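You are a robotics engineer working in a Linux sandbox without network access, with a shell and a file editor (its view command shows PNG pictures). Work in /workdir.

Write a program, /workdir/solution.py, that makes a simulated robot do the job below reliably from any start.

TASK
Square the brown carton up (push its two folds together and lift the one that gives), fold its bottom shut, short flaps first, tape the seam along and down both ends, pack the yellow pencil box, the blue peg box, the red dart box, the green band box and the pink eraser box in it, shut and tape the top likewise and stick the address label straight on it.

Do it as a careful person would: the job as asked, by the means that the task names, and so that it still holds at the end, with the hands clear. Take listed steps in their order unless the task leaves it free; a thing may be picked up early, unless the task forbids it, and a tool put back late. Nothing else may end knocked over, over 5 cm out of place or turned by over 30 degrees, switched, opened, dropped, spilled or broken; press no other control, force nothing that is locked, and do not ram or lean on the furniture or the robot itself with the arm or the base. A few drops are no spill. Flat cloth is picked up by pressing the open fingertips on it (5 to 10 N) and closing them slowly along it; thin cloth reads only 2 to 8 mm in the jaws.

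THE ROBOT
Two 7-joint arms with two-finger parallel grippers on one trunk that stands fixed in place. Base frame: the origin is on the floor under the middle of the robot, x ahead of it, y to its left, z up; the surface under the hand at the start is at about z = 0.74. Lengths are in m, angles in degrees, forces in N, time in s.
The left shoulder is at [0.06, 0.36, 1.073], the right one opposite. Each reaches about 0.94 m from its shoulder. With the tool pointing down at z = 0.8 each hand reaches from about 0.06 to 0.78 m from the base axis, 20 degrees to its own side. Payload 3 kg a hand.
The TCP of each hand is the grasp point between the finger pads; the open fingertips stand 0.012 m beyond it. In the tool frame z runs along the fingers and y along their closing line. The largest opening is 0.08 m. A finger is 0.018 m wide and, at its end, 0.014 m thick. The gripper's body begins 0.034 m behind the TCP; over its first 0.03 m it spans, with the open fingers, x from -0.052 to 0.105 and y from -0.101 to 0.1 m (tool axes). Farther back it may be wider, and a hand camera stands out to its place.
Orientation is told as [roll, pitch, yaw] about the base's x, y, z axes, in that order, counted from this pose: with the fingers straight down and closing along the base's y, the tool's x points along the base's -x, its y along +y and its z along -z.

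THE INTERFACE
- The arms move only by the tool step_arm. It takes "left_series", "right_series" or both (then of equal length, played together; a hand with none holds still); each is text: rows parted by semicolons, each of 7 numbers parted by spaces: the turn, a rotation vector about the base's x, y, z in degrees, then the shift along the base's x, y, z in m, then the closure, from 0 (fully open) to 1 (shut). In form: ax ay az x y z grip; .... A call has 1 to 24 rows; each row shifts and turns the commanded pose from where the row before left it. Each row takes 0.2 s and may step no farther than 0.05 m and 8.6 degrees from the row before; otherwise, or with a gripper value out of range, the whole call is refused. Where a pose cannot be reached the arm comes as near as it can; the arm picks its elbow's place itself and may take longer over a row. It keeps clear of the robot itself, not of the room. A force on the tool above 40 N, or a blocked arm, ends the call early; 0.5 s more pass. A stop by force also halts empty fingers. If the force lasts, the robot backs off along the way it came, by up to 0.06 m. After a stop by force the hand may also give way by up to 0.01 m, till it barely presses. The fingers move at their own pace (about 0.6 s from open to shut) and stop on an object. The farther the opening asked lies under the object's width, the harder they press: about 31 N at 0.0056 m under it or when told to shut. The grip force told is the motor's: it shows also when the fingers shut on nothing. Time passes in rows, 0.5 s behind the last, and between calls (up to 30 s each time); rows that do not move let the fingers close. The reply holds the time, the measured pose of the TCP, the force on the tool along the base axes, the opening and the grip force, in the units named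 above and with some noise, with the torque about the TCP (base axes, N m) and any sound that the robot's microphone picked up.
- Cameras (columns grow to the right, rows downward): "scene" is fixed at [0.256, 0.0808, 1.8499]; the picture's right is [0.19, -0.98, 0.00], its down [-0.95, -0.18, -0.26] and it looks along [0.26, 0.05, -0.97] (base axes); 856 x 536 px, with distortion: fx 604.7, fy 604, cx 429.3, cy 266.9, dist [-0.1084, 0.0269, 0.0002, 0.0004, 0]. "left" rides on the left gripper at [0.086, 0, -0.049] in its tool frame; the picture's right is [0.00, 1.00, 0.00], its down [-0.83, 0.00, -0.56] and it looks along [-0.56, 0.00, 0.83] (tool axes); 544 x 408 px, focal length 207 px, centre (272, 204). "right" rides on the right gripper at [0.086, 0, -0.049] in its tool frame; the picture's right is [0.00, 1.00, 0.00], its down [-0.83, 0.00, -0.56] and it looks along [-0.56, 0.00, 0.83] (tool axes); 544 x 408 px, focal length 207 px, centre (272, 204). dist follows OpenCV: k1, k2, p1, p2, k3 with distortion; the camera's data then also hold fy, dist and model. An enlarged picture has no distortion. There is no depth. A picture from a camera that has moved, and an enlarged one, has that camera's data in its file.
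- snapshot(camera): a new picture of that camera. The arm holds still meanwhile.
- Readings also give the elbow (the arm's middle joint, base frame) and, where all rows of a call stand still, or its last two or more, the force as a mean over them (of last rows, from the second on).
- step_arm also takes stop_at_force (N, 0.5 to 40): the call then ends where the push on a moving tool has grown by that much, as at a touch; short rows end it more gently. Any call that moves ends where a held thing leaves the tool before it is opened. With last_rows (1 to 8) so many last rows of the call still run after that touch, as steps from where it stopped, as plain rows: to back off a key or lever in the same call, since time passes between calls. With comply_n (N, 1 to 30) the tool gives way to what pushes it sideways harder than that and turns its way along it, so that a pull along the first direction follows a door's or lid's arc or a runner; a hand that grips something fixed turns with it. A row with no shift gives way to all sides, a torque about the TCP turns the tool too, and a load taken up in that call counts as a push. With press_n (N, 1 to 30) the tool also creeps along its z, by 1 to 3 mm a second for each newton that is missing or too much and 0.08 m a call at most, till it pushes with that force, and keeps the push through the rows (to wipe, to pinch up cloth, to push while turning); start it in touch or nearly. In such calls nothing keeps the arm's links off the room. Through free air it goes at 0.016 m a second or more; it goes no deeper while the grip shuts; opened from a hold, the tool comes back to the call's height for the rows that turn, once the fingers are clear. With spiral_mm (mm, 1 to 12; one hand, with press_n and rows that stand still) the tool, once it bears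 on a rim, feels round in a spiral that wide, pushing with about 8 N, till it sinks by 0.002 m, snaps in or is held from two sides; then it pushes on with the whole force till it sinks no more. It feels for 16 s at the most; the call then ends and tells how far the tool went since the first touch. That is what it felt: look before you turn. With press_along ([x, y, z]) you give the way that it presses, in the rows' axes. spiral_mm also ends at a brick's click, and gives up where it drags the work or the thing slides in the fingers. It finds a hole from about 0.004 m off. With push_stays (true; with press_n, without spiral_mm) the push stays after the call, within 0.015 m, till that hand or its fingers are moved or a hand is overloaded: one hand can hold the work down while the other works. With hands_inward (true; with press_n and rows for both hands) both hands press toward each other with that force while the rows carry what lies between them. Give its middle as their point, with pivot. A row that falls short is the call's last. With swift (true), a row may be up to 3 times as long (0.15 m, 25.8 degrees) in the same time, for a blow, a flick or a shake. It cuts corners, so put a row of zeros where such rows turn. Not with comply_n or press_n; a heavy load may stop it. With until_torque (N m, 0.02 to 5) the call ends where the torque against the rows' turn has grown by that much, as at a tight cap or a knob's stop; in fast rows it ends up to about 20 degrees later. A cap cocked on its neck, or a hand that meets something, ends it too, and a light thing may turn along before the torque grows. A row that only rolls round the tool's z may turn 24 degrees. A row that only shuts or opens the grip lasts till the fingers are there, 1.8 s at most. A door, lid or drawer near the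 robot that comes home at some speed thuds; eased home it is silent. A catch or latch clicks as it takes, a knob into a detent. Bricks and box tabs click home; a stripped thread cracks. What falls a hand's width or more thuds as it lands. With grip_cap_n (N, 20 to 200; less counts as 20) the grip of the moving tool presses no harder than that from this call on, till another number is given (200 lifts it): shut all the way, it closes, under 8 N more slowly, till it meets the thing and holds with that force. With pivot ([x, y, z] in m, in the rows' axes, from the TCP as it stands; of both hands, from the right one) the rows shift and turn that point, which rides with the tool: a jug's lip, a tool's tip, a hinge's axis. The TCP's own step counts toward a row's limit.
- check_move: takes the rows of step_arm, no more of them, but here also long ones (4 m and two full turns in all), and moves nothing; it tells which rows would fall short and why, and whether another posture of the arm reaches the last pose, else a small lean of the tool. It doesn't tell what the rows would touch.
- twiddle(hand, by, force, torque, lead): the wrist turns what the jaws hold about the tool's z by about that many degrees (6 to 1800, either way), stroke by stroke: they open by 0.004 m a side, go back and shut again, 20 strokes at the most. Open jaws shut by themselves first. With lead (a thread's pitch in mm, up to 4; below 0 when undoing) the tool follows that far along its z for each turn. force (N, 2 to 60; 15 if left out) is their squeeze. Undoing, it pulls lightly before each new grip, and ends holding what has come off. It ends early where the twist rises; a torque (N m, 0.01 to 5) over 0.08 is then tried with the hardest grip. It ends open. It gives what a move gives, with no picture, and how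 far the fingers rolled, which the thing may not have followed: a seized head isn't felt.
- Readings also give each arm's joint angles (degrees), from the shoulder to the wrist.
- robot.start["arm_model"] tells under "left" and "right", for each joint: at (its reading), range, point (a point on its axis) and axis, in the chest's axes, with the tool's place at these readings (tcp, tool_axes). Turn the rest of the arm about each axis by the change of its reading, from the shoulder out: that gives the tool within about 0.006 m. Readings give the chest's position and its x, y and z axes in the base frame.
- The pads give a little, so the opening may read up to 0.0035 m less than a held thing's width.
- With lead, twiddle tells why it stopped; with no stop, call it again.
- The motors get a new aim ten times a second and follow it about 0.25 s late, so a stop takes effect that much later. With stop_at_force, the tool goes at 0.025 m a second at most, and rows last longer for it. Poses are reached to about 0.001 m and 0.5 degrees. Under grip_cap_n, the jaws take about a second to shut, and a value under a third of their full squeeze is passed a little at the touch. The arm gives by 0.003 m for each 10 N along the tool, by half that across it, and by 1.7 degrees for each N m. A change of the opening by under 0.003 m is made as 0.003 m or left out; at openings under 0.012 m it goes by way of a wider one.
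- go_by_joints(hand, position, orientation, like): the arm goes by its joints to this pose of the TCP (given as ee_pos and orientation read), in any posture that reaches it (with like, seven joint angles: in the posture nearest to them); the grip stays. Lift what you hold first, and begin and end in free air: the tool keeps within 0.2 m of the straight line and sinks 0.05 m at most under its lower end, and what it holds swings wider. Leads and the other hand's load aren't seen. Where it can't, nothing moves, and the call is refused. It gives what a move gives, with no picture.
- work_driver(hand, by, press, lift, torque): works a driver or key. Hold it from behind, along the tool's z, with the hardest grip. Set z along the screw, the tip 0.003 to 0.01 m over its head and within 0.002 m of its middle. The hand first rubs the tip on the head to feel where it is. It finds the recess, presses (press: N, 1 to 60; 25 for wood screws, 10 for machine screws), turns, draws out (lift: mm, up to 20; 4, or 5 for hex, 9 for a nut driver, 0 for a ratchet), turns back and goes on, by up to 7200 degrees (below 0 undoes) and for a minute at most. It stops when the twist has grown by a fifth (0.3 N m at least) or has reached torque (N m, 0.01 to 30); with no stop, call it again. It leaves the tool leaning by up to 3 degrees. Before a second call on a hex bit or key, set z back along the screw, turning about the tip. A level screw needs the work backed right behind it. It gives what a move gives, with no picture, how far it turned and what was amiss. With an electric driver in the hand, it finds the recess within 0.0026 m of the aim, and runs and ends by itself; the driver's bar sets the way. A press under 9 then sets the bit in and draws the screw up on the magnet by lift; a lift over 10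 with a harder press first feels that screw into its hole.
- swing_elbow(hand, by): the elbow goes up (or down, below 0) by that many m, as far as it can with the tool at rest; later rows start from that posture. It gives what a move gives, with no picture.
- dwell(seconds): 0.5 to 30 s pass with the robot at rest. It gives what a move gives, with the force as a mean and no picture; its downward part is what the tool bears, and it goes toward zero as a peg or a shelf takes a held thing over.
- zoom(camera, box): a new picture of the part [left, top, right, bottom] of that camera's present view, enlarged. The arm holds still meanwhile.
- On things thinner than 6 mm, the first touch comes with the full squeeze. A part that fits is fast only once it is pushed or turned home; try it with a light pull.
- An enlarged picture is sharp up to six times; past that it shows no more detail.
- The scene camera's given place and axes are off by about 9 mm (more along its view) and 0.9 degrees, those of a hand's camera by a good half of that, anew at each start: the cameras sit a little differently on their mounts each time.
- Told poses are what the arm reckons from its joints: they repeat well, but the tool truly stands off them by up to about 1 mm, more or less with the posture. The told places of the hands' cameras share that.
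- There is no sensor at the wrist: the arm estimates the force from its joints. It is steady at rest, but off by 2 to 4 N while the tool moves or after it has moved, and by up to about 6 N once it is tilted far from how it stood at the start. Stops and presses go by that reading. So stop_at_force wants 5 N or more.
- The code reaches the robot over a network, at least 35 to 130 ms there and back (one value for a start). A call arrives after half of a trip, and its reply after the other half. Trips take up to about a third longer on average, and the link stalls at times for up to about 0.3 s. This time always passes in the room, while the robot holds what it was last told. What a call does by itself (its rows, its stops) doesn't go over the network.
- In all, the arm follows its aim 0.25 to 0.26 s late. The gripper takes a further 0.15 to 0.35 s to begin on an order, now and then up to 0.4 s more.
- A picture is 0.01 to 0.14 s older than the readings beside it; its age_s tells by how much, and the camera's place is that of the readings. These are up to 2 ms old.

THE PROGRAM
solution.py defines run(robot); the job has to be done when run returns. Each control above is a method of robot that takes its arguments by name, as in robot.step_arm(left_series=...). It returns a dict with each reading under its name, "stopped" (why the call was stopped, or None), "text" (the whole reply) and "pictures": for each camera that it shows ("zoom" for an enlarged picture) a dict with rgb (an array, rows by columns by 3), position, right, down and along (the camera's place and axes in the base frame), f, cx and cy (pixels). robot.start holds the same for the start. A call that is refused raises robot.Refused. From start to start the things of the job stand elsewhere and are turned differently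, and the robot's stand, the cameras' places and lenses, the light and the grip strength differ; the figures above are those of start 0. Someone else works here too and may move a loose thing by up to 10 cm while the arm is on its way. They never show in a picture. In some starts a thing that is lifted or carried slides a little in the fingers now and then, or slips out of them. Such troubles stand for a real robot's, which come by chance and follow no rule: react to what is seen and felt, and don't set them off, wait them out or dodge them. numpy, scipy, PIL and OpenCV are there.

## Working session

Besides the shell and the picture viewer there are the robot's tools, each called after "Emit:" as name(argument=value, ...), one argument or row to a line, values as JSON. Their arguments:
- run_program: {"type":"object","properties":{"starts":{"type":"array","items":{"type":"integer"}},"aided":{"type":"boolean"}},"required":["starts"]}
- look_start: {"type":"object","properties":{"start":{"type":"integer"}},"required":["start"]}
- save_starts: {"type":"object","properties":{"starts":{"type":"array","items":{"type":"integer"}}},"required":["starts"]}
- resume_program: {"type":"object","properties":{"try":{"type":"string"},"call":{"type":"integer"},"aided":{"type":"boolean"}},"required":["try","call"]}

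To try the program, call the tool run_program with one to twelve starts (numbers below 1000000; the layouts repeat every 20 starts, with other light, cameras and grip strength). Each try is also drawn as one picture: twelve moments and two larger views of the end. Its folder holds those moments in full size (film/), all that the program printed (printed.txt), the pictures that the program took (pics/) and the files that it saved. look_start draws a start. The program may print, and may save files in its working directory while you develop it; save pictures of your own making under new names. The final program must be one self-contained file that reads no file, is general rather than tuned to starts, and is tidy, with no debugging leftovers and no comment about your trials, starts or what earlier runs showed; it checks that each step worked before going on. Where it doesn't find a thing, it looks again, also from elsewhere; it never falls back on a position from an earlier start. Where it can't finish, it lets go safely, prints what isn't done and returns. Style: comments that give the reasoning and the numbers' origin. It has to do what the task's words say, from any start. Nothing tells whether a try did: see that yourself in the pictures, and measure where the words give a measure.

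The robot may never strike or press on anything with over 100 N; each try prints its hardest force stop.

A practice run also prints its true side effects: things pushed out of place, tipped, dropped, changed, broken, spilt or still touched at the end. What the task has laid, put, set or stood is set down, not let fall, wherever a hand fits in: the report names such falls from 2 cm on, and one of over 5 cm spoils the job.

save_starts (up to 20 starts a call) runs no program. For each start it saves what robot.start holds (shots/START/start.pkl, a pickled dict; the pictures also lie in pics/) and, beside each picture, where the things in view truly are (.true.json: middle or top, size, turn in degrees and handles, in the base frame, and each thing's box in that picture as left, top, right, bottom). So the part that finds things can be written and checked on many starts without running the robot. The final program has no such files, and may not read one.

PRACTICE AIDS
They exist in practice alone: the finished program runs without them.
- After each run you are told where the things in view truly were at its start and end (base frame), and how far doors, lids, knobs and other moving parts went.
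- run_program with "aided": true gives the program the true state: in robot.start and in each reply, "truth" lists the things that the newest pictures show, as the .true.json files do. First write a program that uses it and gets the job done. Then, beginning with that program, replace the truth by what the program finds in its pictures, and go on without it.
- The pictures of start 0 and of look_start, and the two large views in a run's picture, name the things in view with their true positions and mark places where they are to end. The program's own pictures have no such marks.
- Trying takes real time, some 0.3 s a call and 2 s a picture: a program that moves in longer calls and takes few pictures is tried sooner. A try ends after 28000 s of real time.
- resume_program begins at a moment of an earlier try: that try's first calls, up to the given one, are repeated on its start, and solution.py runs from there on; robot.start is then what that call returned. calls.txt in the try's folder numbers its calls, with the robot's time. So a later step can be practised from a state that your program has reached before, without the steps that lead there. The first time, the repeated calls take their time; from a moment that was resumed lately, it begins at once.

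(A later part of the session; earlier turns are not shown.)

```bash
cd /workdir; sed -n 330,700p dev/job.py
```

```text
            fold()
            if self.see_carton(arm).flaps[0, side] < 30:
                raise Failed("a long flap does not stay folded")
        carton = self.carton
        R = leaning(carton.s, 12, carton.s)
        hold = carton.top + carton.s * 0.08 - R @ TIP_EDGE
        # A fingertip on each flap's edge; the jaws shut as the edges come together.
        self.reach(arm, [(hold + Z * 0.1, R), (hold, R), (hold + Z * 0.06 - carton.n * 0.08, R)])
        self.line(arm, [(hold + Z * 0.1, R, 0.58), (hold + Z * 0.06, R)])
        self.line(arm, (hold + Z * 0.045, R), step=0.008)
        self.line(arm, [(hold + Z * z, R, grip) for z, grip in
                        ((0.04, 0.7), (0.035, 0.8), (0.028, 0.9), (0.02, SHUT), (-0.005, SHUT))], step=0.004)
        self.show("shut", arm)  # DEV
        self.keep(carton.folded([0, 1, 2, 3], 90))

    # -------- taping

    def off_feeder(self, pose):
        """How far the hand's body keeps from the label feeder, seen from above."""
        middle, ahead = self.feeder
        body = pose[0] + grid((-0.022, 0.022), np.linspace(-0.102, 0.102, 21), (-0.034,)) @ pose[1].T - middle
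        outside = np.abs(body @ np.c_[ahead, np.cross(Z, ahead)]) - FEEDER_WIDTH / 2
        return outside.max(1).min()

    def holding(self, roller, axes):
        """The right hand's pose that puts the gun's roller there; the axes have x toward its tail, y toward its roll."""
        R = axes @ self.gun_in_hand[1].T
        return roller - R @ self.gun_in_hand[0], R

    def tipped(self, roller, axes):
        """The hand's poses while the lying gun is tipped up about its nose, and then lifted.

        Held level, its weight (4 N, 0.065 m from the fingers) swings it round in a grip of under
        23 N. So it is tipped till its lever is short enough for the grip that this hand has.
        """
        nose = roller + axes @ vec(-0.012, 0, GUN_MIDDLE - TABLE)
        turns = [rot(axes[:, 1], a) for a in np.linspace(0, np.degrees(np.arccos(np.clip(self.strength / 25, 0.7, 1))), 5)]
        poses = [self.holding(nose + Q @ (roller - nose), Q @ axes) for Q in turns]
        return poses + [raised(poses[-1], 0.15)]

    def take_gun(self):
        arm = self.right
        for _ in range(6):
            self.line(arm, (*arm.pose, closure(0.056)))
            grip, ahead = self.search(arm, "tape gun", self.eyes.gun, 0.45, 0.27)
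            self.gun_in_hand, aside = GUN_IN_HAND, np.cross(Z, ahead)
            lying = (grip - ahead * GUN_GRIP[0] - aside * GUN_GRIP[1], tool_axes(-Z, -ahead))
            pose = self.holding(*lying)
            self.reach(arm, [raised(pose, 0.08)] + self.tipped(*lying))
            shift = next((d for d in np.arange(0, 0.04, 0.005) if self.off_feeder(raised(pose, aside * d)) > 0.006), 0.04)
            if shift:
                # The hand's body would land on the label feeder: draw the gun aside by the top of its handle.
                print("   gun shift", shift)  # DEV
                self.line(arm, raised(pose, 0.02), step=0.01)
                self.jaws(arm, 0)
                self.shift(arm, aside * shift, step=0.01)
                self.jaws(arm, 0.056)
                self.shift(arm, Z * 0.06)
                self.seen["tape gun"] = grip + aside * shift
                continue
            self.line(arm, pose, step=0.01)
            self.jaws(arm, 0)
            self.show(f"gun {arm.squeeze}", arm)  # DEV
            self.handle_at_grasp = self.eyes.handle(self.eyes.look(arm))
            if abs(arm.width - GUN_HANDLE) < 0.004 and self.handle_at_grasp is not None:
                self.gun_home, self.strength = self.gun_home or lying, arm.squeeze
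                arm.carry([(*(GUN_IN_HAND[0] + GUN_IN_HAND[1] @ vec(-a, b, 0)), r) for a, b, r in GUN_BALLS])
                self.line(arm, self.tipped(*lying)[1:], step=0.015, turn=4)
                return
            self.jaws(arm, 0.056)
            self.shift(arm, Z * 0.1)
        raise Failed("the fingers do not get hold of the tape gun")

    def sight_gun(self):
        """See how the gun has moved in the fingers since they shut on it; tell whether it can be used so."""
        handle = self.eyes.handle(self.eyes.look(self.right))
        if handle is None:
            return False
        moved = np.nan_to_num(handle - self.handle_at_grasp)
        print("   in hand", f3(moved * (1e3, 1e3, 1)))  # DEV
        along, across, turn = moved * (np.abs(moved) > (0.005, 0.002, 1.3))  # less is the picture's own error
        roller, axes = GUN_IN_HAND
        self.gun_in_hand = (axes @ vec(along, 0, across) + rot(Y, turn) @ roller, rot(Y, turn) @ axes)
        return math.hypot(along, across) < 0.015 and abs(turn) < 8

    def return_gun(self):
        """Lay it back where it lay when it was first lifted."""
        arm, way = self.right, self.tipped(*self.gun_home)[::-1]
        self.reach(arm, way + [raised(way[-1], 0.09)])
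        self.line(arm, way[1:], step=0.015, turn=4)
        self.show("laid", arm)  # DEV
        arm.carry()
        self.jaws(arm, 0.056)
        self.seen["tape gun"], self.gun_home = arm.pose[0], None
        self.shift(arm, Z * 0.09)

    def tape(self):
        """Roll one strip up the far end, along the seam and down the near end, and cut it there."""
        left, right = self.left, self.right
        carton = self.see_carton(right, unit(self.carton.n - 0.6 * self.carton.s), 45)
        top, s, n = carton.top, carton.s, carton.n
        longer = 0.0  # by so much the gun is felt to stand farther out of the fingers than it is seen to

        def gun(slope, along, up):
            """The roller's axis along and up from the top's middle; slope 90 is upright, 0 level, handle to the robot."""
            tail = s * cos(slope) + Z * sin(slope)
            return self.holding(top + s * along + Z * up - n * 0.001 + tail * longer, tool_axes(-n, tail))

        def roll(*states, step=0.008):
            """Tell whether tape was heard to come off the roll, as it does every 0.025 m."""
            self.sounds.clear()
            self.line(right, [gun(*state) for state in states], step=step, turn=5)
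            self.wait()
            heard = list(self.sounds); self.show(f3(np.array(states[-1]) * (1, 1e3, 1e3)) + f' M {right.moment @ n:.2f}', right); self.sounds = heard  # DEV
            return "rip" in self.sounds

        # The legs end just above half the wall's height, where those of the two strips would meet.
        leg = -0.039
        for _ in range(4):
            try:
                self.take_gun()
                self.reach(right, [gun(96, -0.126, 0.1), gun(96, -0.126, leg), gun(100, -0.1035, 0.013), gun(100, 0, 0.013)])
                if self.sight_gun():
                    break
                self.return_gun()
            except Lost as lost:
                print("!!", lost)  # DEV
                self.seen["tape gun"] = vec(*right.pose[0][:2], GUN_MIDDLE)
        else:
            raise Failed("the tape gun does not stay put in the fingers")
        for wanted in (5.5, 7):
            roll((96, -0.126, leg), step=0.03)
            free_force, free_moment = right.force, right.moment
            # The tape takes hold from about 4 N on. Over the gun's length the moment tells that more
            # surely than the force does; gun, wrist and carton give by 0.002 m for each newton, or
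            # by more where that moment pries weak jaws apart.
            for along in np.arange(-0.109, -0.096, 0.003):
                if roll((96, along, leg), step=0.004) or (right.moment - free_moment) @ n > -GUN_GRIP[0] * wanted:
                    break
            if roll((96, along + 0.002, leg), (96, along + 0.002, -0.004)):
                break
            roll((96, -0.126, -0.004))
        else:
            raise Failed("the tape does not take hold on the far end")
        # Round each edge without bearing on it, or the roller would hang there.
        roll((96, -0.114, 0.004), (99, -0.11, 0.015), (100, -0.1035, 0.018), (100, -0.088, 0.018), (100, -0.088, 0.013))
        for _ in range(4):  # upright, the gun gives by only 0.0003 m for each newton
            push = ((right.force - free_force) @ Z + (right.measured[0] - right.pose[0]) @ Z / 0.0003) / 2
            if 5 < push < 11:
                break
            longer += np.clip(0.0003 * (push - 8), -0.002, 0.003)
            roll((100, -0.088, 0.013))
        if not roll((100, 0, 0.013)):
            raise Failed("the gun lays no tape on the seam")
        # Half a strip keeps the flaps down, so the left hand can change to the taped half.
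        R = tool_axes(0.31 * s + 0.42 * n - 0.85 * Z, -s - n)
        hold = (top - s * 0.07 - n * 0.025 - Z * 0.005 - lowest_tip(R), R)
        ahead = right.follow(right.joints, [right.pose, gun(55, 0.06, 0.012), gun(22, 0.112, leg), gun(50, 0.116, leg)])
        self.line(left, [raised(left.pose, Z * 0.03 + s * 0.02), raised(left.pose, Z * 0.06 + s * 0.02 - n * 0.08)])
        self.reach(left, [raised(hold, Z * 0.06 - n * 0.13), raised(hold, 0.035), hold], ahead[6::3])
        roll((72, 0.03, 0.013), (55, 0.06, 0.012))
        self.line(left, raised(hold, 0.035))
        self.line(left, hold, step=0.01)
        self.sight_gun()
        roll((40, 0.08, 0.012), (25, 0.1, 0.013))
        roll((22, 0.111, 0.011), (22, 0.118, 0.003), (22, 0.118, -0.012))
        roll((22, 0.112, -0.014), step=0.004)
        end = leg + 0.003  # the gun sags a little when it is held level
        roll((22, 0.112, end))
        # Tipped forward by 46 degrees or more, the gun meets the wall with its blade first.
        roll((22, 0.118, end), (48, 0.117, end))
        for slope, along in ((48, 0.115), (50, 0.114), (52, 0.113), (54, 0.112), (56, 0.111)):
            if "snap" in self.sounds:
                break
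            roll((slope, along, end))
        roll((50, 0.14, end), (60, 0.14, 0.07), step=0.02)
        self.line(left, [raised(hold, 0.04), raised(hold, Z * 0.07 - n * 0.14)])
        self.line(right, raised(gun(80, 0.1, 0.1), n * 0.1))
        self.return_gun()
        self.check_tape()

    def check_tape(self):
        arm = self.left
        carton = self.see_carton(arm)
        for k in (1, -1):
            self.view(arm, carton.top + carton.s * k * 0.09, unit(k * carton.s - (0.5 if k > 0 else 1.2) * carton.n), 45, 0.2, 0.25)
        self.look(carton.centre, .45)  # DEV
        if carton.flaps[0, 2:].min() < 80:
            raise Failed("the tape does not hold the flaps down")

    # -------- turning over and packing

    def turn_over(self):
        """Both hands lay the carton on its far end; then it is stood up by a flap of its open end."""
        carton = self.carton
        s, n = carton.s, carton.n
        goal = Carton(self.work_x + 0.04, WORK_Y - 0.01, 0, 0, LYING, carton.flaps[::-1])
        moves = tumble((carton.centre, carton.axes, carton.corners()),
                       (goal.centre, goal.axes * vec(-1, 1, -1)), 0.02, 13)

        def grasp(arm, push):
            # Fingertips hold on a wall only when they point at it nearly level.
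            R = rot(n, 32) @ tool_axes(-arm.sign * n * cos(8) - Z * sin(8), Z)
            # So high up and so near the end that rises, the hand's body passes over the gun and the boxes.
            side = carton.centre + s * 0.055 + Z * 0.018 + arm.sign * n * (SHORT / 2 + CARD - push)
            return side - R @ TIP_EDGE, R, 0.3

        for arm in self.arms:
            self.reach(arm, [raised(grasp(arm, -0.04), 0.1)] + [move(grasp(arm, 0)) for move in moves[::4]]
                       + [raised(moves[-1](grasp(arm, -0.04)), 0.1)])
        self.rows({arm: grasp(arm, -0.025) for arm in self.arms})
        self.rows({arm: grasp(arm, 0.007) for arm in self.arms}, step=0.008)
        self.show("press")  # DEV
        self.rows({arm: [move(grasp(arm, 0.007)) for move in moves[1:]] for arm in self.arms}, step=0.02)
        self.show("turned")  # DEV
        self.rows({arm: moves[-1](grasp(arm, -0.025)) for arm in self.arms}, step=0.01)
        self.rows({arm: raised(moves[-1](grasp(arm, -0.04)), 0.1) for arm in self.arms})
        self.keep(goal)
        self.park(self.right)
        self.see_carton(self.left)
        self.stand_up(float(np.clip(self.leaflet - 0.22, 0.44, self.work_x)))

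    def reach_box(self, middle, along, size):
        """Go over a box for the plainest grasp that keeps the hand off the wall: (pose, width, twist, shift, lean).

        Beside the wall the hand must be twisted against the box, or take it near its end; at full
        stretch it must lean.
        """
        options = []
        for quarter in range(4):
            way, width = rot(Z, 90 * quarter) @ along, size[1 - quarter % 2]
            for twist, shift, lean in grid((0, 12, -12, 24, -24, 36, -36), (0, 0.02, -0.02), (0, 20)):
                if width / cos(twist) + 0.018 * abs(sin(twist) / cos(twist)) < 0.068 and abs(shift) < size[0] / 3.5:
                    camera = rot(Z, twist) @ way
                    R = leaning(-camera if camera[0] > 0 else camera, lean, camera)
                    # The fingertips stay over the tray's rim, or they would drag the tray as they shut.
                    z = max(middle[2] + size[2] / 2 - 0.006, TRAY_RIM + 0.0015 - lowest_tip(R)[2])
                    cost = abs(twist) / 30 + abs(shift) * 15 + lean / 40 + 0.3 * (quarter % 2) + 0.1 * camera @ (X - Y)
                    options.append((cost, (vec(*middle[:2], z) + way * shift, R), width, twist, shift, lean))
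        for _, pose, *rest in sorted(options, key=lambda option: option[0]):
            hand, way = pose[0] + LINK_BALLS[-1][:, :3] @ pose[1].T, [raised(pose, 0.08), pose, raised(pose, 0.2)]
            if (hand[:, 1] + LINK_BALLS[-1][:, 3]).max() < self.wall - 0.006 and \
                    self.choose(self.left, way)[1].max(initial=0) > 0.2:
                try:
                    self.reach(self.left, way)
                except NoWay:
                    continue
                return pose, *rest
        raise Failed("the box lies where the hand cannot take it")

    def pack(self, name):
        """The hand is wider than the carton, so each box is let go as deep in it as the fingers go."""
        arm, place = self.left, BOXES[name][2]
        for _ in range(4):
            self.line(arm, (*arm.pose, OPEN))
            middle, along, size = self.search(arm, name, lambda view: self.eyes.box(view, name), 0.25, 0.22, 70)
            pose, width, twist, shift, lean = self.reach_box(middle, along, size)
            print("  ", twist, shift, lean)  # DEV
            self.line(arm, (*raised(pose, 0.04), closure(width + 0.026 + abs(twist) / 2000)))
            self.line(arm, pose, step=0.01)
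            self.jaws(arm, 0)
            self.show(name, arm)  # DEV
            if arm.width < width - 0.006:
                self.jaws(arm, 0.08)
                self.shift(arm, Z * 0.1)
                continue
            carton = self.carton
            turn = np.degrees(np.arctan2(*(carton.axes.T @ vec(*pose[1][:2, 0], 0))[:2])) + 180
            drop = (carton.centre + carton.s * place - carton.n * shift + Z * (0.086 + 0.0012 * lean), rot(Z, turn) @ pose[1])
            arm.carry([(x - shift, 0, 0.01, 0.028) for x in (-0.03, 0, 0.03)])
            try:
                self.shift(arm, Z * 0.2, step=0.03)
                self.reach(arm, [raised(drop, 0.09), drop])
                self.eyes.look(arm)  # DEV
                self.line(arm, drop, step=0.015)
            except Lost as lost:
                print("!!", lost, name, arm.pose[0])  # DEV
                self.seen[name] = vec(*arm.pose[0][:2], middle[2])
                continue
            arm.carry()
            self.jaws(arm, arm.width + 0.008)
            self.show("let go", arm)  # DEV
            self.shift(arm, Z * 0.08)
            self.see_carton(arm)
            return
        raise Failed(f"the {name} does not get into the carton")

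    # -------- the label

    def label(self):
        left, right = self.left, self.right
        carton = self.see_carton(left)
        self.park(left)
        self.line(right, (*right.pose, closure(0.04)))
        middle, ahead = self.search(right, "address label", self.eyes.label, 0.25, 0.22)

        # The fingers slant down by 40 degrees or more, else the hand would meet the table. Close to the
        # shoulder they must slant more, and come from the side.
        for pitch, side in ((40, 15), (46, 25), (52, 35)):
            def pinching(way):
                return tool_axes(way * cos(pitch) - Z * sin(pitch), np.cross(Z, way)) @ rot(Y, side)

            R = pinching(ahead)
            pinch = (middle - ahead * (LABEL_LENGTH / 2 - 0.014) + Z * 0.001 - R @ TIP, R)
            peeled = raised(pinch, Z * 0.14 + ahead * 0.028)
            way = [raised(pinch, -R @ Z * 0.04), pinch, peeled]
            if self.choose(right, way)[1].max(initial=0) > 0.45:
                break
        print("  ", pitch, side)  # DEV
        self.reach(right, way)
        self.line(right, pinch, step=0.012)
        self.jaws(right, 0)
        self.show("label", right)  # DEV
        self.line(right, peeled, step=0.01)
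        self.eyes.look(right, right.pose[0] + R @ Z * .05, .2)  # DEV
        top, s, n = carton.top, carton.s, carton.n
        R = pinching(-s)
        place = top + n * 0.026
        far = place - s * LABEL_LENGTH / 2
        arc = [(far + 0.098 * (s * cos(a) + Z * sin(a)) - R @ TIP, R) for a in (50, 42, 34, 26, 18, 12, 8.5)]
        away = [raised(arc[-1], Z * 0.005 + s * 0.024), raised(arc[-1], Z * 0.03 + s * 0.04 + n * 0.04),
                raised(arc[-1], Z * 0.12 + n * 0.16)]
        right.carry([(0, 0, z, 0.04) for z in (0.04, 0.08)])
        self.reach(right, [raised(arc[0], 0.05)] + arc + away)
        right.carry()
        self.line(right, arc, step=0.012)
        Q = leaning(-s, 28, -s - n)

        def dab(along, across, up):
            return place + s * along + n * across + Z * up - lowest_tip(Q), Q, SHUT

        self.jaws(left, 0)
        self.reach(left, [dab(-0.048, -0.02, 0.06), dab(-0.048, -0.02, 0)])
        self.line(left, dab(-0.048, -0.02, 0.01))
        self.line(left, dab(-0.048, -0.02, -0.003), step=0.005)
        self.show("pinned")  # DEV
        self.line(right, (*raised(right.pose, 0.005), closure(0.012)))
        self.wait()
        self.line(right, away[0], step=0.003)
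        self.line(right, away[1:])
        self.line(left, dab(-0.048, -0.02, 0.012), step=0.01)
        for along in (-0.015, 0.015, 0.044):
            self.line(left, [dab(along, 0, 0.016), dab(along, 0, -0.003), dab(along, 0, -0.003), dab(along, 0, 0.014)], step=0.008)
        self.shift(left, Z * 0.08)
        self.see_carton(left)
        self.eyes.label(self.eyes.look(left, place, 0.25), top[2])

    def steps(self):
        return [("look round", self.survey),
                ("square the carton", self.square),
                ("stand it bottom up", lambda: self.stand_up(self.work_x)),
                ("fold the bottom shut", self.fold_shut),
                ("tape the bottom", self.tape),
                ("turn the carton over", self.turn_over),
                *[("pack the " + name, lambda name=name: self.pack(name)) for name in BOXES],
                ("fold the top shut", self.fold_shut),
                ("tape the top", self.tape),
                ("stick the label on", self.label),
                ("take the hands clear", lambda: [self.park(arm) for arm in self.arms])]
```

```bash
cd /workdir; cat dev/vision.py
```

```text
# ---------------------------------------------------------------- seeing

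CAMERA_PLACE = vec(0.086, 0, -0.049)  # in tool axes, as told
CAMERA_AXES = np.c_[Y, vec(-0.827, 0, -0.562), vec(-0.562, 0, 0.827)]  # right, down, along
PICTURE, FOCAL = vec(544, 408), 207.0
MOUNT_ERROR = (0.005,) * 3 + (0.007,) * 3
WOOD_TINT, TRAY_TINT = 0.08 + 0.24j, -0.13 - 0.06j
CHANCE = 0.35
FAINT = 0.018  # an edge counts from this change of tone a pixel on; wood grain and flutes stay under it


class Camera:
    """What has been learnt of one hand's camera."""

    def __init__(self):
        self.mount = np.zeros(6)  # its true less its told place and turn, in tool axes (m, radians)
        self.wood = np.zeros(2)  # the table's hues as it shows them


def sample(image, pixels):
    """The image's values at pixels, which count from its corner; zero outside it."""
    at = (pixels.reshape(-1, 2) - 0.5).astype(np.float32)
    at = np.resize(at, (len(at) // 1000 + 1, 1000, 2))  # remap takes no very long rows
    values = cv2.remap(image, at, None, cv2.INTER_LINEAR).reshape(-1, *image.shape[2:])
    return values[:pixels.size // 2].reshape(pixels.shape[:-1] + image.shape[2:])


def heading_2d(degrees):
    return np.c_[cos(degrees), sin(degrees)]


def blurred(image, pixels):
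    return cv2.GaussianBlur(image, (0, 0), pixels)


class View:
    """A hand camera's picture, and the geometry that ties it to the room."""

    def __init__(self, arm, picture, camera):
        self.camera, self.tool = camera, arm.measured
        self.rgb = picture["rgb"].astype(np.float32)
        self.f, self.middle = picture["f"], vec(picture["cx"], picture["cy"])
        self.told = (np.array(picture["position"]), np.c_[picture["right"], picture["down"], picture["along"]])
        P, R = self.tool
        self.fingers = np.array([(P + R @ vec(-0.012, k * (arm.width / 2 - 0.001), 0.014), R @ X * 0.024,
                                  R @ Y * k * 0.028, R @ Z * -0.07) for k in (1, -1)])

    def eye(self, mount=None):
        mount = self.camera.mount if mount is None else mount
        R = self.tool[1]
        return self.told[0] + R @ mount[:3], Rotation.from_rotvec(R @ mount[3:]).as_matrix() @ self.told[1]

    def pixels(self, points, mount=None):
        place, axes = self.eye(mount)
        d = (points - place) @ axes
        return self.middle + self.f * d[..., :2] / np.maximum(d[..., 2:], 1e-3)

    def rays(self, pixels, mount=None):
        d = (pixels - self.middle) / self.f
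        return np.concatenate([d, np.ones_like(d[..., :1])], -1) @ self.eye(mount)[1].T

    def on_level(self, pixels, z):
        """Where the rays through pixels meet the height z."""
        place, rays = self.eye()[0], self.rays(pixels)
        return place + rays * ((z - place[2]) / np.minimum(rays[..., 2:], -1e-3))

    def cast(self, points, slabs):
        """How far before each point its ray enters one of the slabs (-1 m if it meets none), and that face's normal."""
        place, inverse = self.eye()[0], np.linalg.inv(slabs[:, 1:])
        start = np.einsum("ki,kij->kj", place - slabs[:, 0], inverse)[:, None]
        way = (points - slabs[:, :1]) @ inverse - start + 1e-12
        ends = (0.001 - start) / way, (0.999 - start) / way
        entries, leave = np.minimum(*ends), np.maximum(*ends).min(-1)
        enter = entries.max(-1)
        before = np.where(enter < leave, (1 - enter) * np.linalg.norm(points - place, axis=1), -1)
        first = before.argmax(0), np.arange(len(points))
        normals = inverse[first[0], :, entries[first].argmax(1)]
        return before[first], normals / np.linalg.norm(normals, axis=1, keepdims=True)

    def shows(self, points, slabs=np.zeros((0, 4, 3))):
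        """Which points lie in the picture, hidden neither by the slabs nor by the fingers."""
        pixels = self.pixels(points)
        return (self.cast(points, np.r_[slabs, self.fingers])[0] < 1e-4) & ((pixels > 4) & (pixels < PICTURE - 4)).all(-1)

    @cached_property
    def features(self):
        grey = cv2.resize(self.rgb.mean(2).astype(np.uint8), None, fx=2, fy=2, interpolation=cv2.INTER_CUBIC)
        spots, traits = cv2.SIFT_create(contrastThreshold=0.015, enable_precise_upscale=True).detectAndCompute(grey, None)
        return (np.array([spot.pt for spot in spots]) + 0.5) / 2, np.sqrt(traits / traits.sum(1, keepdims=True))

    @cached_property
    def raw_hues(self):
        """Logarithms of red over green and of green over blue, which shade leaves alone."""
        return -np.diff(np.log(blurred(self.rgb, 1.2) + 4), axis=2)

    @property
    def hues(self):
        """The same less the table's, which takes the colour of light and camera out."""
        return np.moveaxis(self.raw_hues - self.camera.wood.astype(np.float32), 2, 0)

    @cached_property
    def tint(self):
        """Each pixel's colour as a complex number: its angle tells the hue, its size how far it is from grey."""
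        warm, yellow = self.hues
        return warm + 1j * yellow + WOOD_TINT

    def tinted(self, angle, least, most=9):
        return (np.abs(wrap(np.angle(self.tint, deg=True) - angle)) < 16) & (np.abs(self.tint) > least) & (np.abs(self.tint) < most)

    def patches(self, mask, z, least, most):
        """Hulls (pixels) and middles of the mask's patches that cover least to most m² at the height z, largest first."""
        mask = cv2.morphologyEx(mask.astype(np.uint8), cv2.MORPH_CLOSE, np.ones((3, 3)))
        found = []
        for contour in cv2.findContours(mask, cv2.RETR_EXTERNAL, cv2.CHAIN_APPROX_SIMPLE)[0]:
            hull = cv2.convexHull(contour)[:, 0] + 0.5
            m = cv2.moments(self.on_level(hull, z)[:, :2].astype(np.float32))
            if least < m["m00"] < most:
                found.append((m["m00"], hull, vec(m["m10"] / m["m00"], m["m01"] / m["m00"], z)))
        return [patch[1:] for patch in sorted(found, key=lambda patch: -patch[0])]

    def fit(self, hulls, shapes, start):
        """Place and turn (x, y, yaw) that bring the outlines of some sets of points onto as many hulls; and the miss in m."""
        ways = heading_2d(np.arange(0, 360, 10))
        tips = [hull[(hull @ ways.T).argmax(0)] for hull in hulls]
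        whole = np.concatenate([((tip > 2) & (tip < PICTURE - 2)).all(1) for tip in tips])
        scale = (start * vec(1, 1, 0) + shapes[0].mean(0) - self.eye()[0]) @ self.eye()[1][:, 2] / self.f

        def misses(x):
            drawn = [self.pixels(shape @ rot(Z, x[2]).T + x * vec(1, 1, 0)) for shape in shapes]
            return scale * whole * np.concatenate([(d @ ways.T).max(0) - (tip * ways).sum(1) for d, tip in zip(drawn, tips)])

        fit = least_squares(misses, start, loss="soft_l1", f_scale=0.001, x_scale=vec(0.001, 0.001, 1), max_nfev=30)
        return fit.x, np.abs(fit.fun[whole]).mean() if whole.mean() > 0.8 else np.inf

    @cached_property
    def tones(self):
        """Brightness, and two differences of colour, which count more: card on wood differs little else."""
        r, g, b = np.moveaxis(blurred(self.rgb, 0.6), 2, 0)
        k = np.exp(self.camera.wood).astype(np.float32)
        return np.dstack([(r + g + b) / 3, 3 * (r - g * k[0]), 1.5 * (g - b * k[1])])

    @cached_property
    def edges(self):
        """How clear (0 to 1) an edge beside brown card is, for each of 12 directions and each pixel.

        Smoothed over 9 pixels along it, the flutes in a cut edge turn into one dark band.
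        """
        warm, yellow = self.hues
        # Card is 0.045 warmer than wood.
        brown = cv2.dilate(((warm > 0.012) & (warm < 0.25) & (np.abs(yellow - 0.1) < 0.25)).astype(np.uint8), np.ones((9, 9)))
        light = blurred(self.tones[..., 0], 3) + 20
        y, x = np.mgrid[-10:11, -10:11]
        maps = []
        for a in range(0, 180, 15):
            along, across = x * cos(a) + y * sin(a), y * cos(a) - x * sin(a)
            kernel = across * np.exp(-(along / 6) ** 2 - across ** 2 / 2)
            slope = (cv2.filter2D(self.tones, -1, kernel / (kernel * across).sum()) ** 2).sum(2) / light ** 2
            maps.append(blurred(brown * slope / (slope + FAINT ** 2), 1.2))
        return np.pad(maps, ((0, 0), (0, 1), (0, 1)))

    @cached_property
    def wide_edges(self):
        """The same, widened for a search in long steps."""
        return np.array([blurred(cv2.dilate(m, np.ones((5, 5))), 2.5) for m in self.edges])


class Pair:
    """Spots that two views both show. The two rays to each must meet, which tells about the mounts."""

    def __init__(self, a, b):
        self.views = (a, b)
        found = [m for m, rival in cv2.BFMatcher().knnMatch(a.features[1], b.features[1], 2) if m.distance < 0.8 * rival.distance]
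        self.spots = np.array([a.features[0][[m.queryIdx for m in found]], b.features[0][[m.trainIdx for m in found]]])
        moved = np.linalg.norm(self.spots[0] - self.spots[1], axis=1) > 25  # spots on the fingers stay put
        self.spots = self.spots[:, moved & (np.abs(self.misses({})) < 14)]

    def misses(self, mounts):
        a, b = (view.eye(mounts.get(view.camera))[0] for view in self.views)
        rays = [view.rays(spots, mounts.get(view.camera)) for view, spots in zip(self.views, self.spots)]
        rays /= np.linalg.norm(rays, axis=2, keepdims=True)
        planes = np.cross(unit(b - a), rays)
        return FOCAL * (planes[0] * rays[1]).sum(1) / np.sqrt((planes ** 2).sum((0, 2)))


class Outline:
    """Points along those edges of some slabs that a view shows."""

    def __init__(self, view, slabs, spacing=0.008):
        self.view = view
        spots = []
        for k, sizes in enumerate(np.linalg.norm(slabs[:, 1:], axis=2)):
            for axis in np.flatnonzero(sizes > 0.02):
                n = round(sizes[axis] / spacing)
                local = np.roll(np.c_[np.repeat((np.arange(n) + 0.5) / n, 4), np.tile([(0, 0), (0, 1), (1, 0), (1, 1)], (n, 1))], axis, 1)
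                spots.append(np.c_[np.tile((k, axis), (4 * n, 1)), local])
        spots = np.concatenate(spots)
        self.slab, axis, self.local = spots[:, 0].astype(int), spots[:, 1].astype(int), spots[:, 2:]
        points = self.points(slabs)
        keep = np.flatnonzero(view.shows(points, slabs))
        # Only a step in depth or a sharp bend makes an edge; an unbent crease is just a soft line.
        aside = np.cross(points - view.eye()[0], slabs[self.slab, 1 + axis])[keep]
        aside *= 0.0003 / np.linalg.norm(aside, axis=1, keepdims=True)
        (a, m), (b, n) = (view.cast(points[keep] + k * aside, slabs) for k in (1, -1))
        keep = keep[(np.abs(a - b) > 0.003) | (np.abs((m * n).sum(1)) < 0.8)]
        self.slab, self.local, self.start = self.slab[keep], self.local[keep], points[keep]
        self.pixels = view.pixels(self.start)
        way = view.pixels(self.start + slabs[self.slab, 1 + axis[keep]] * 0.01) - self.pixels
        self.way = way / np.linalg.norm(way, axis=1, keepdims=True)
        self.normal = self.way[:, ::-1] * (1, -1)

    def points(self, slabs):
        return slabs[self.slab, 0] + np.einsum("ni,nij->nj", self.local, slabs[self.slab, 1:])

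    def support(self, shifts=np.zeros((1, 3)), wide=False):
        """For each shift of the slabs, how well each point lies on an edge of its own direction."""
        direction = np.round(np.degrees(np.arctan2(*self.way.T[::-1])) / 15).astype(int) % 12
        x, y = np.moveaxis(np.clip(self.view.pixels(self.start + shifts[:, None]), -1, PICTURE).astype(int), -1, 0)
        return (self.view.wide_edges if wide else self.view.edges)[direction, y, x]

    def snap(self, reach):
        """Find the picture's edge beside each point, up to reach pixels off, and how far it is to be trusted."""
        steps = np.arange(-reach - 1, reach + 1.1, 0.5)
        across = self.pixels[:, None] + self.normal[:, None] * steps[:, None]
        profile = np.mean([sample(self.view.tones, across + self.way[:, None] * d) for d in range(-4, 5)], 0)
        slope = np.linalg.norm(profile[:, 2:] - profile[:, :-2], axis=2) / (profile[..., :1].mean(1) + 20)
        before, here, after = slope[:, :-2], slope[:, 1:-1], slope[:, 2:]
        clear = np.where((here >= before) & (here > after), here ** 2 / (here ** 2 + FAINT ** 2), 0)
        rows = np.arange(len(clear)), (clear * np.exp(-(steps[2:-2] / reach) ** 2)).argmax(1)
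        rest = (after - before)[rows] / np.maximum(4 * (2 * here - before - after)[rows], 1e-9)
        self.found = self.pixels + self.normal * (steps[2:-2][rows[1]] + np.clip(rest, -0.25, 0.25))[:, None]
        self.trust = clear[rows]
        return self

    def misses(self, slabs, mount=None):
        return self.trust * ((self.view.pixels(self.points(slabs), mount) - self.found) * self.normal).sum(1)


def robust_line(x, y, tolerance):
    """Slope and offset of the line that most points lie on, and their share."""
    i, j = np.random.default_rng(0).integers(len(x), size=(2, 200))
    slopes = (y[i] - y[j]) / (x[i] - x[j] + 1e-9)
    near = np.abs(y - y[i, None] - slopes[:, None] * (x - x[i, None])) < tolerance
    best = near[near.sum(1).argmax()]
    return np.polyfit(x[best], y[best], 1), best.mean()


class Eyes:
    """Finds things in the hand cameras' pictures. Each finder gives None where it is not sure."""

    def __init__(self, robot):
        self.robot = robot
        self.cameras = {"left": Camera(), "right": Camera()}

    def look(self, arm, point=None, size=None):
        """The whole picture, or an enlarged part that is size wide at point."""
        if point is None:
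            picture = self.robot.snapshot(camera=arm.name)["pictures"][arm.name]
        else:
            d = ((point - arm.measured[0]) @ arm.measured[1] - CAMERA_PLACE) @ CAMERA_AXES
            half = PICTURE / 2 * min(1, FOCAL * size / d[2] / PICTURE[0])
            middle = np.clip(PICTURE / 2 + FOCAL * d[:2] / d[2], half, PICTURE - half)
            box = np.r_[middle - half, middle + half].round().astype(int).tolist()
            picture = self.robot.zoom(camera=arm.name, box=box)["pictures"]["zoom"]
        return View(arm, picture, self.cameras[arm.name])

    def calibrate(self, views):
        """Learn each camera's colours from the table, and its mount from matching spots and the flat carton."""
        for view in views[::len(views) // 2]:
            points = grid(np.arange(0.38, 0.65, 0.005), np.arange(-0.4, 0.5, 0.005), (TABLE,))
            hues = sample(view.raw_hues, view.pixels(points[view.shows(points)]))
            # Wood and card are the yellowest of the large things, and of the two the wood is the cooler.
            view.camera.wood = np.percentile(hues[np.abs(hues[:, 1] - np.percentile(hues[:, 1], 70)) < 0.07], 25, axis=0)
        pairs, flat = [Pair(a, b) for a, b in combinations(views, 2)], Carton(0.48, -0.03, 0, 88, FLAT)
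        self.settle([], flat, (12, 4, 1.5), pairs)
        flat = self.place(views[0], flat, 0.15, range(-180, 180, 4))
        flat = self.settle(views[:1], flat, (5, 3))
        return self.settle(views, flat, (4, 3, 2, 2), pairs)

    def place(self, view, guess, far, turns, skews=(0,)):
        """The carton's best fit among the places up to far from the guess, and those turns and skews."""
        step = np.sqrt(far) / 55
        steps = step * np.arange(-round(far / step), round(far / step) + 1)
        shifts, fits = grid(steps, steps, (0,)), []
        for turn, skew, _ in grid(turns, skews, (0,)):
            carton = guess.but(yaw=wrap(guess.yaw + turn), skew=guess.skew + skew)
            score = (Outline(view, carton.slabs(), 0.012).support(shifts, far > 0.05) - CHANCE).sum(1)
            dx, dy, _ = shifts[score.argmax()]
            fits.append((score.max(), carton.but(x=carton.x + dx, y=carton.y + dy)))
        return max(fits, key=lambda fit: fit[0])[1]

    def settle(self, views, carton, reaches, pairs=()):
        """Bring the carton's edges onto those in the views; given pairs, adjust the cameras' mounts with it."""
        cameras = list(self.cameras.values()) if pairs else []
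        x = vec(carton.x, carton.y, carton.yaw, carton.skew, *carton.flaps[0], *np.ravel([c.mount for c in cameras]))
        # How far each number may be off; that counts only where the edges say little.
        bends = np.where(carton.flaps[0] > 80, 0.01, 1) * (carton.stance != FLAT) + 0.001
        loose = vec(0.01, 0.01, 5, 5 * bends.min(), *bends, *MOUNT_ERROR * len(cameras))
        usual = x * (np.arange(len(x)) < 8)

        def model(x):
            return carton.but(x=x[0], y=x[1], yaw=x[2], skew=x[3], flaps=[x[4:8], carton.flaps[1]])

        def misses(x):
            mounts, slabs = dict(zip(cameras, x[8:].reshape(-1, 6))), model(x).slabs()
            return np.concatenate([outline.misses(slabs, mounts.get(outline.view.camera)) for outline in outlines]
                                  + [pair.misses(mounts) for pair in pairs] + [0.3 * (x - usual) / loose])

        for reach in reaches:
            outlines = [Outline(view, model(x).slabs(), 0.005).snap(reach) for view in views]
            x = least_squares(misses, x, loss="cauchy", f_scale=reach / 4, x_scale=loose, max_nfev=15).x
            for camera, mount in zip(cameras, x[8:].reshape(-1, 6)):
                camera.mount = mount
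        return model(x)

    def carton(self, view, guess):
        """The carton near the guess, or else wherever it has been pushed to."""
        def score(carton):
            return (Outline(view, carton.slabs()).support() - CHANCE).sum()

        square = guess.stance == FLAT or guess.flaps.max() > 80
        if square and guess.stance != FLAT:  # flaps that are folded right down leave it no skew
            guess = guess.but(skew=0)
        for wide in (False, True):
            carton = self.place(view, guess, 0.13, range(-60, 61, 4), (0,) if square else (-8, 0, 8)) if wide else guess
            carton = self.place(view, carton, 0.02, range(-8, 9, 2), (0,) if square else range(-15, 16, 3))
            for side in np.flatnonzero((guess.flaps[0] > 20) & (guess.flaps[0] < 80)):
                carton = max((carton.folded(side, a) for a in np.arange(-4, 80, 2)), key=score)
            carton = self.place(view, carton, 0.004, np.arange(-1.5, 2, 0.5), (0,) if square else np.arange(-2, 3))
            carton = self.settle([view], carton, (2.5, 2))
            carton.quality = Outline(view, carton.slabs()).support().mean()
            if carton.quality > 0.45:
                return carton

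    def bounds(self, views):
        """From a chart of the table: y of the wall, x of the leaflet's foot, and the spots that the tray covers."""
        xs, ys = np.arange(0.3, 0.95, 0.005), np.arange(-0.12, 0.8, 0.005)
        spots = grid(xs, ys, (TABLE,))
        seen = np.ma.masked_all((len(views), len(spots), 2))
        for k, view in enumerate(views):
            shown = view.shows(spots)
            seen[k, shown] = sample(np.dstack([view.tint.real, view.tint.imag]), view.pixels(spots[shown]))
        # The median leaves out what stands over the table, as that covers other spots in each view.
        tint = (np.ma.median(seen, 0).filled(9) @ (1, 1j)).reshape(len(xs), len(ys))

        def solid(mask):
            return cv2.morphologyEx(mask.astype(np.uint8), cv2.MORPH_OPEN, np.ones((3, 3))) > 0

        x, y, _ = spots.T.reshape(3, *tint.shape)
        wood = solid(np.abs(tint - WOOD_TINT) < 0.09) & (x > 0.42)
        wall = ys[wood.sum(0) > 8].max(initial=0.51)  # it rises from the table's left edge
        white = solid(np.abs(tint) < 0.08) & (x > 0.58) & (y < 0.12)
        tray = solid(np.abs(tint - TRAY_TINT) < 0.07) & (y > 0.1) & (y < wall - 0.01) & (x > 0.34)
        return wall, x[white].min() - 0.005 if white.any() else 0.62, spots[tray.ravel()]

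    def gun(self, view):
        """The spot to grip the lying gun by, and the way toward its head."""
        patches = view.patches(view.tinted(4, 0.4), TABLE + 0.04, 0.0015, 0.008)
        for handle, hub in permutations(patches, 2):
            ahead, usual = hub[1] - handle[1], GUN_RED[1].mean(0) - GUN_RED[0].mean(0)
            if abs(np.linalg.norm(ahead) - np.linalg.norm(usual)) < 0.025:
                yaw = bearing(ahead) - bearing(usual)
                x, miss = view.fit([handle[0], hub[0]], GUN_RED, vec(*(handle[1] + heading(yaw) * 0.05)[:2], yaw))
                if miss < 0.003:
                    return vec(x[0], x[1], GUN_MIDDLE), heading(x[2])

    def box(self, view, name):
        """A box's middle, the way of its length and its size as it lies, on any of its faces."""
        (a, b, c), colour, _ = BOXES[name]
        fits = [(0.003, None)]
        for hull, middle in view.patches(view.tinted(*colour), TABLE + 0.02, 0.6 * b * c, 2.5 * a * b)[:3]:
            # After a slip it may lie on its side or on another box, but a poor fit is the likelier reason.
            for size, base, doubt in (((a, b, c), 0.004, 0), ((a, c, b), 0.004, 0.0003), ((b, c, a), 0.004, 0.0003),
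                                      ((a, b, c), 0.03, 0.0005)):
                z = TABLE + base + size[2] / 2
                corners = grid((-0.5, 0.5), (-0.5, 0.5), (-0.5, 0.5)) * size + Z * z
                for yaw in (0, 60, 120):
                    x, miss = view.fit([hull], [corners], vec(*middle[:2], yaw))
                    fits.append((miss + doubt, (vec(x[0], x[1], z), heading(x[2]), size)))
        self.fits = sorted(f[0] for f in fits)  # DEV
        return min(fits, key=lambda fit: fit[0])[1]

    def inside(self, view, carton, name):
        """Whether a box's colour shows in the carton."""
        spots = carton.centre + grid(np.arange(-0.09, 0.09, 0.002), np.arange(-0.06, 0.06, 0.002), (-0.015,)) @ carton.axes.T
        return sample(view.tinted(*BOXES[name][1]).astype(np.float32), view.pixels(spots)).sum() * 0.002 ** 2 > 1.5e-4

    def label(self, view, z=FEEDER_TOP):
        """The middle of the label that lies at the height z, and the way of its length."""
        light = blurred(view.rgb.mean(2), 0.8)
        fits = [(0.003, None)]
        corners = grid((-LABEL_LENGTH / 2, LABEL_LENGTH / 2), (-LABEL_WIDTH / 2, LABEL_WIDTH / 2), (z,))
        for level in np.percentile(light, 99.5) * vec(0.55, 0.7, 0.85):  # it is the whitest thing, but may lie in shade
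            area = LABEL_LENGTH * LABEL_WIDTH
            for hull, middle in view.patches((np.abs(view.tint) < 0.11) & (light > level), z, 0.85 * area, 1.15 * area):
                for yaw in (0, 60, 120):
                    x, miss = view.fit([hull], [corners], vec(*middle[:2], yaw))
                    fits.append((miss, (vec(x[0], x[1], z), heading(wrap(x[2], 180)))))
        self.fits = sorted(f[0] for f in fits)  # DEV
        return min(fits, key=lambda fit: fit[0])[1]

    def taped(self, view, spots, across):
        """Whether each spot differs from the card on both sides of it, as tape does: it is orange, or it glares."""
        tones = np.dstack([view.tint.real, view.tint.imag, 0.4 * np.log(blurred(view.rgb.mean(2), 1.2) + 4)])
        seen = sample(tones, view.pixels(spots + across * vec(-0.01, 0.01, -0.042, 0.042)[:, None, None]))
        return np.linalg.norm(seen[:2] - seen[2:], axis=2).min(0) > 0.1

    def handle(self, view):
        """The held gun's handle in tool axes: x of its front end (NaN if hidden), z of its back, and its slope.

        It runs up the middle of the picture, and its width in each row tells how near it is.
        """
        r, g, b = np.moveaxis(blurred(view.rgb, 1), 2, 0)
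        slope, rows = np.gradient(cv2.blur(r - (g + b) / 2, (1, 5)), axis=1), np.arange(4, 290, 2)
        edges = []
        for k in (1, -1):
            columns = 150 + (k * slope[rows, 150:394]).argmax(1)
            before, here, after = (slope[rows, columns + d] for d in (-1, 0, 1))
            line, share = robust_line(rows, columns + 0.5 + (after - before) / (4 * here - 2 * before - 2 * after + 1e-9), 1)
            if share < 0.4:
                return None
            edges.append(np.c_[np.polyval(line, rows), rows])
        if (edges[1] - edges[0])[:, 0].min() < 35:
            return None
        P, R = view.tool
        place = (view.eye()[0] - P) @ R
        left, right = (view.rays(edge) @ R for edge in edges)
        spine = place + (left + right) / 2 * (GUN_HANDLE / (right - left)[:, 1:2])
        slope, height = np.polyfit(spine[:, 0], spine[:, 2], 1)
        height -= 0.01  # its rounded back stands so far over its widest part
        # Its end is grey, and the roll behind it is yellowish.
        rows = np.arange(310, 408)
        columns = np.polyval(np.polyfit(edges[0][:, 1], (edges[0] + edges[1])[:, 0] / 2, 1), rows).round().astype(int)
        tone = np.log([np.mean([c[rows, np.clip(columns + d, 0, 543)] for d in range(-15, 16)], 0) + 4 for c in (g, b)])
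        step = (tone[0] - tone[1])[4:] - (tone[0] - tone[1])[:-4]
        row = 2 + step.argmax()
        ray = view.rays(vec(columns[row], rows[row])) @ R
        end = place[0] + ray[0] * (height + slope * place[0] - place[2]) / (ray[2] - slope * ray[0])
        return vec(end if step.max() > 0.15 else np.nan, height, -np.degrees(np.arctan(slope)))
```

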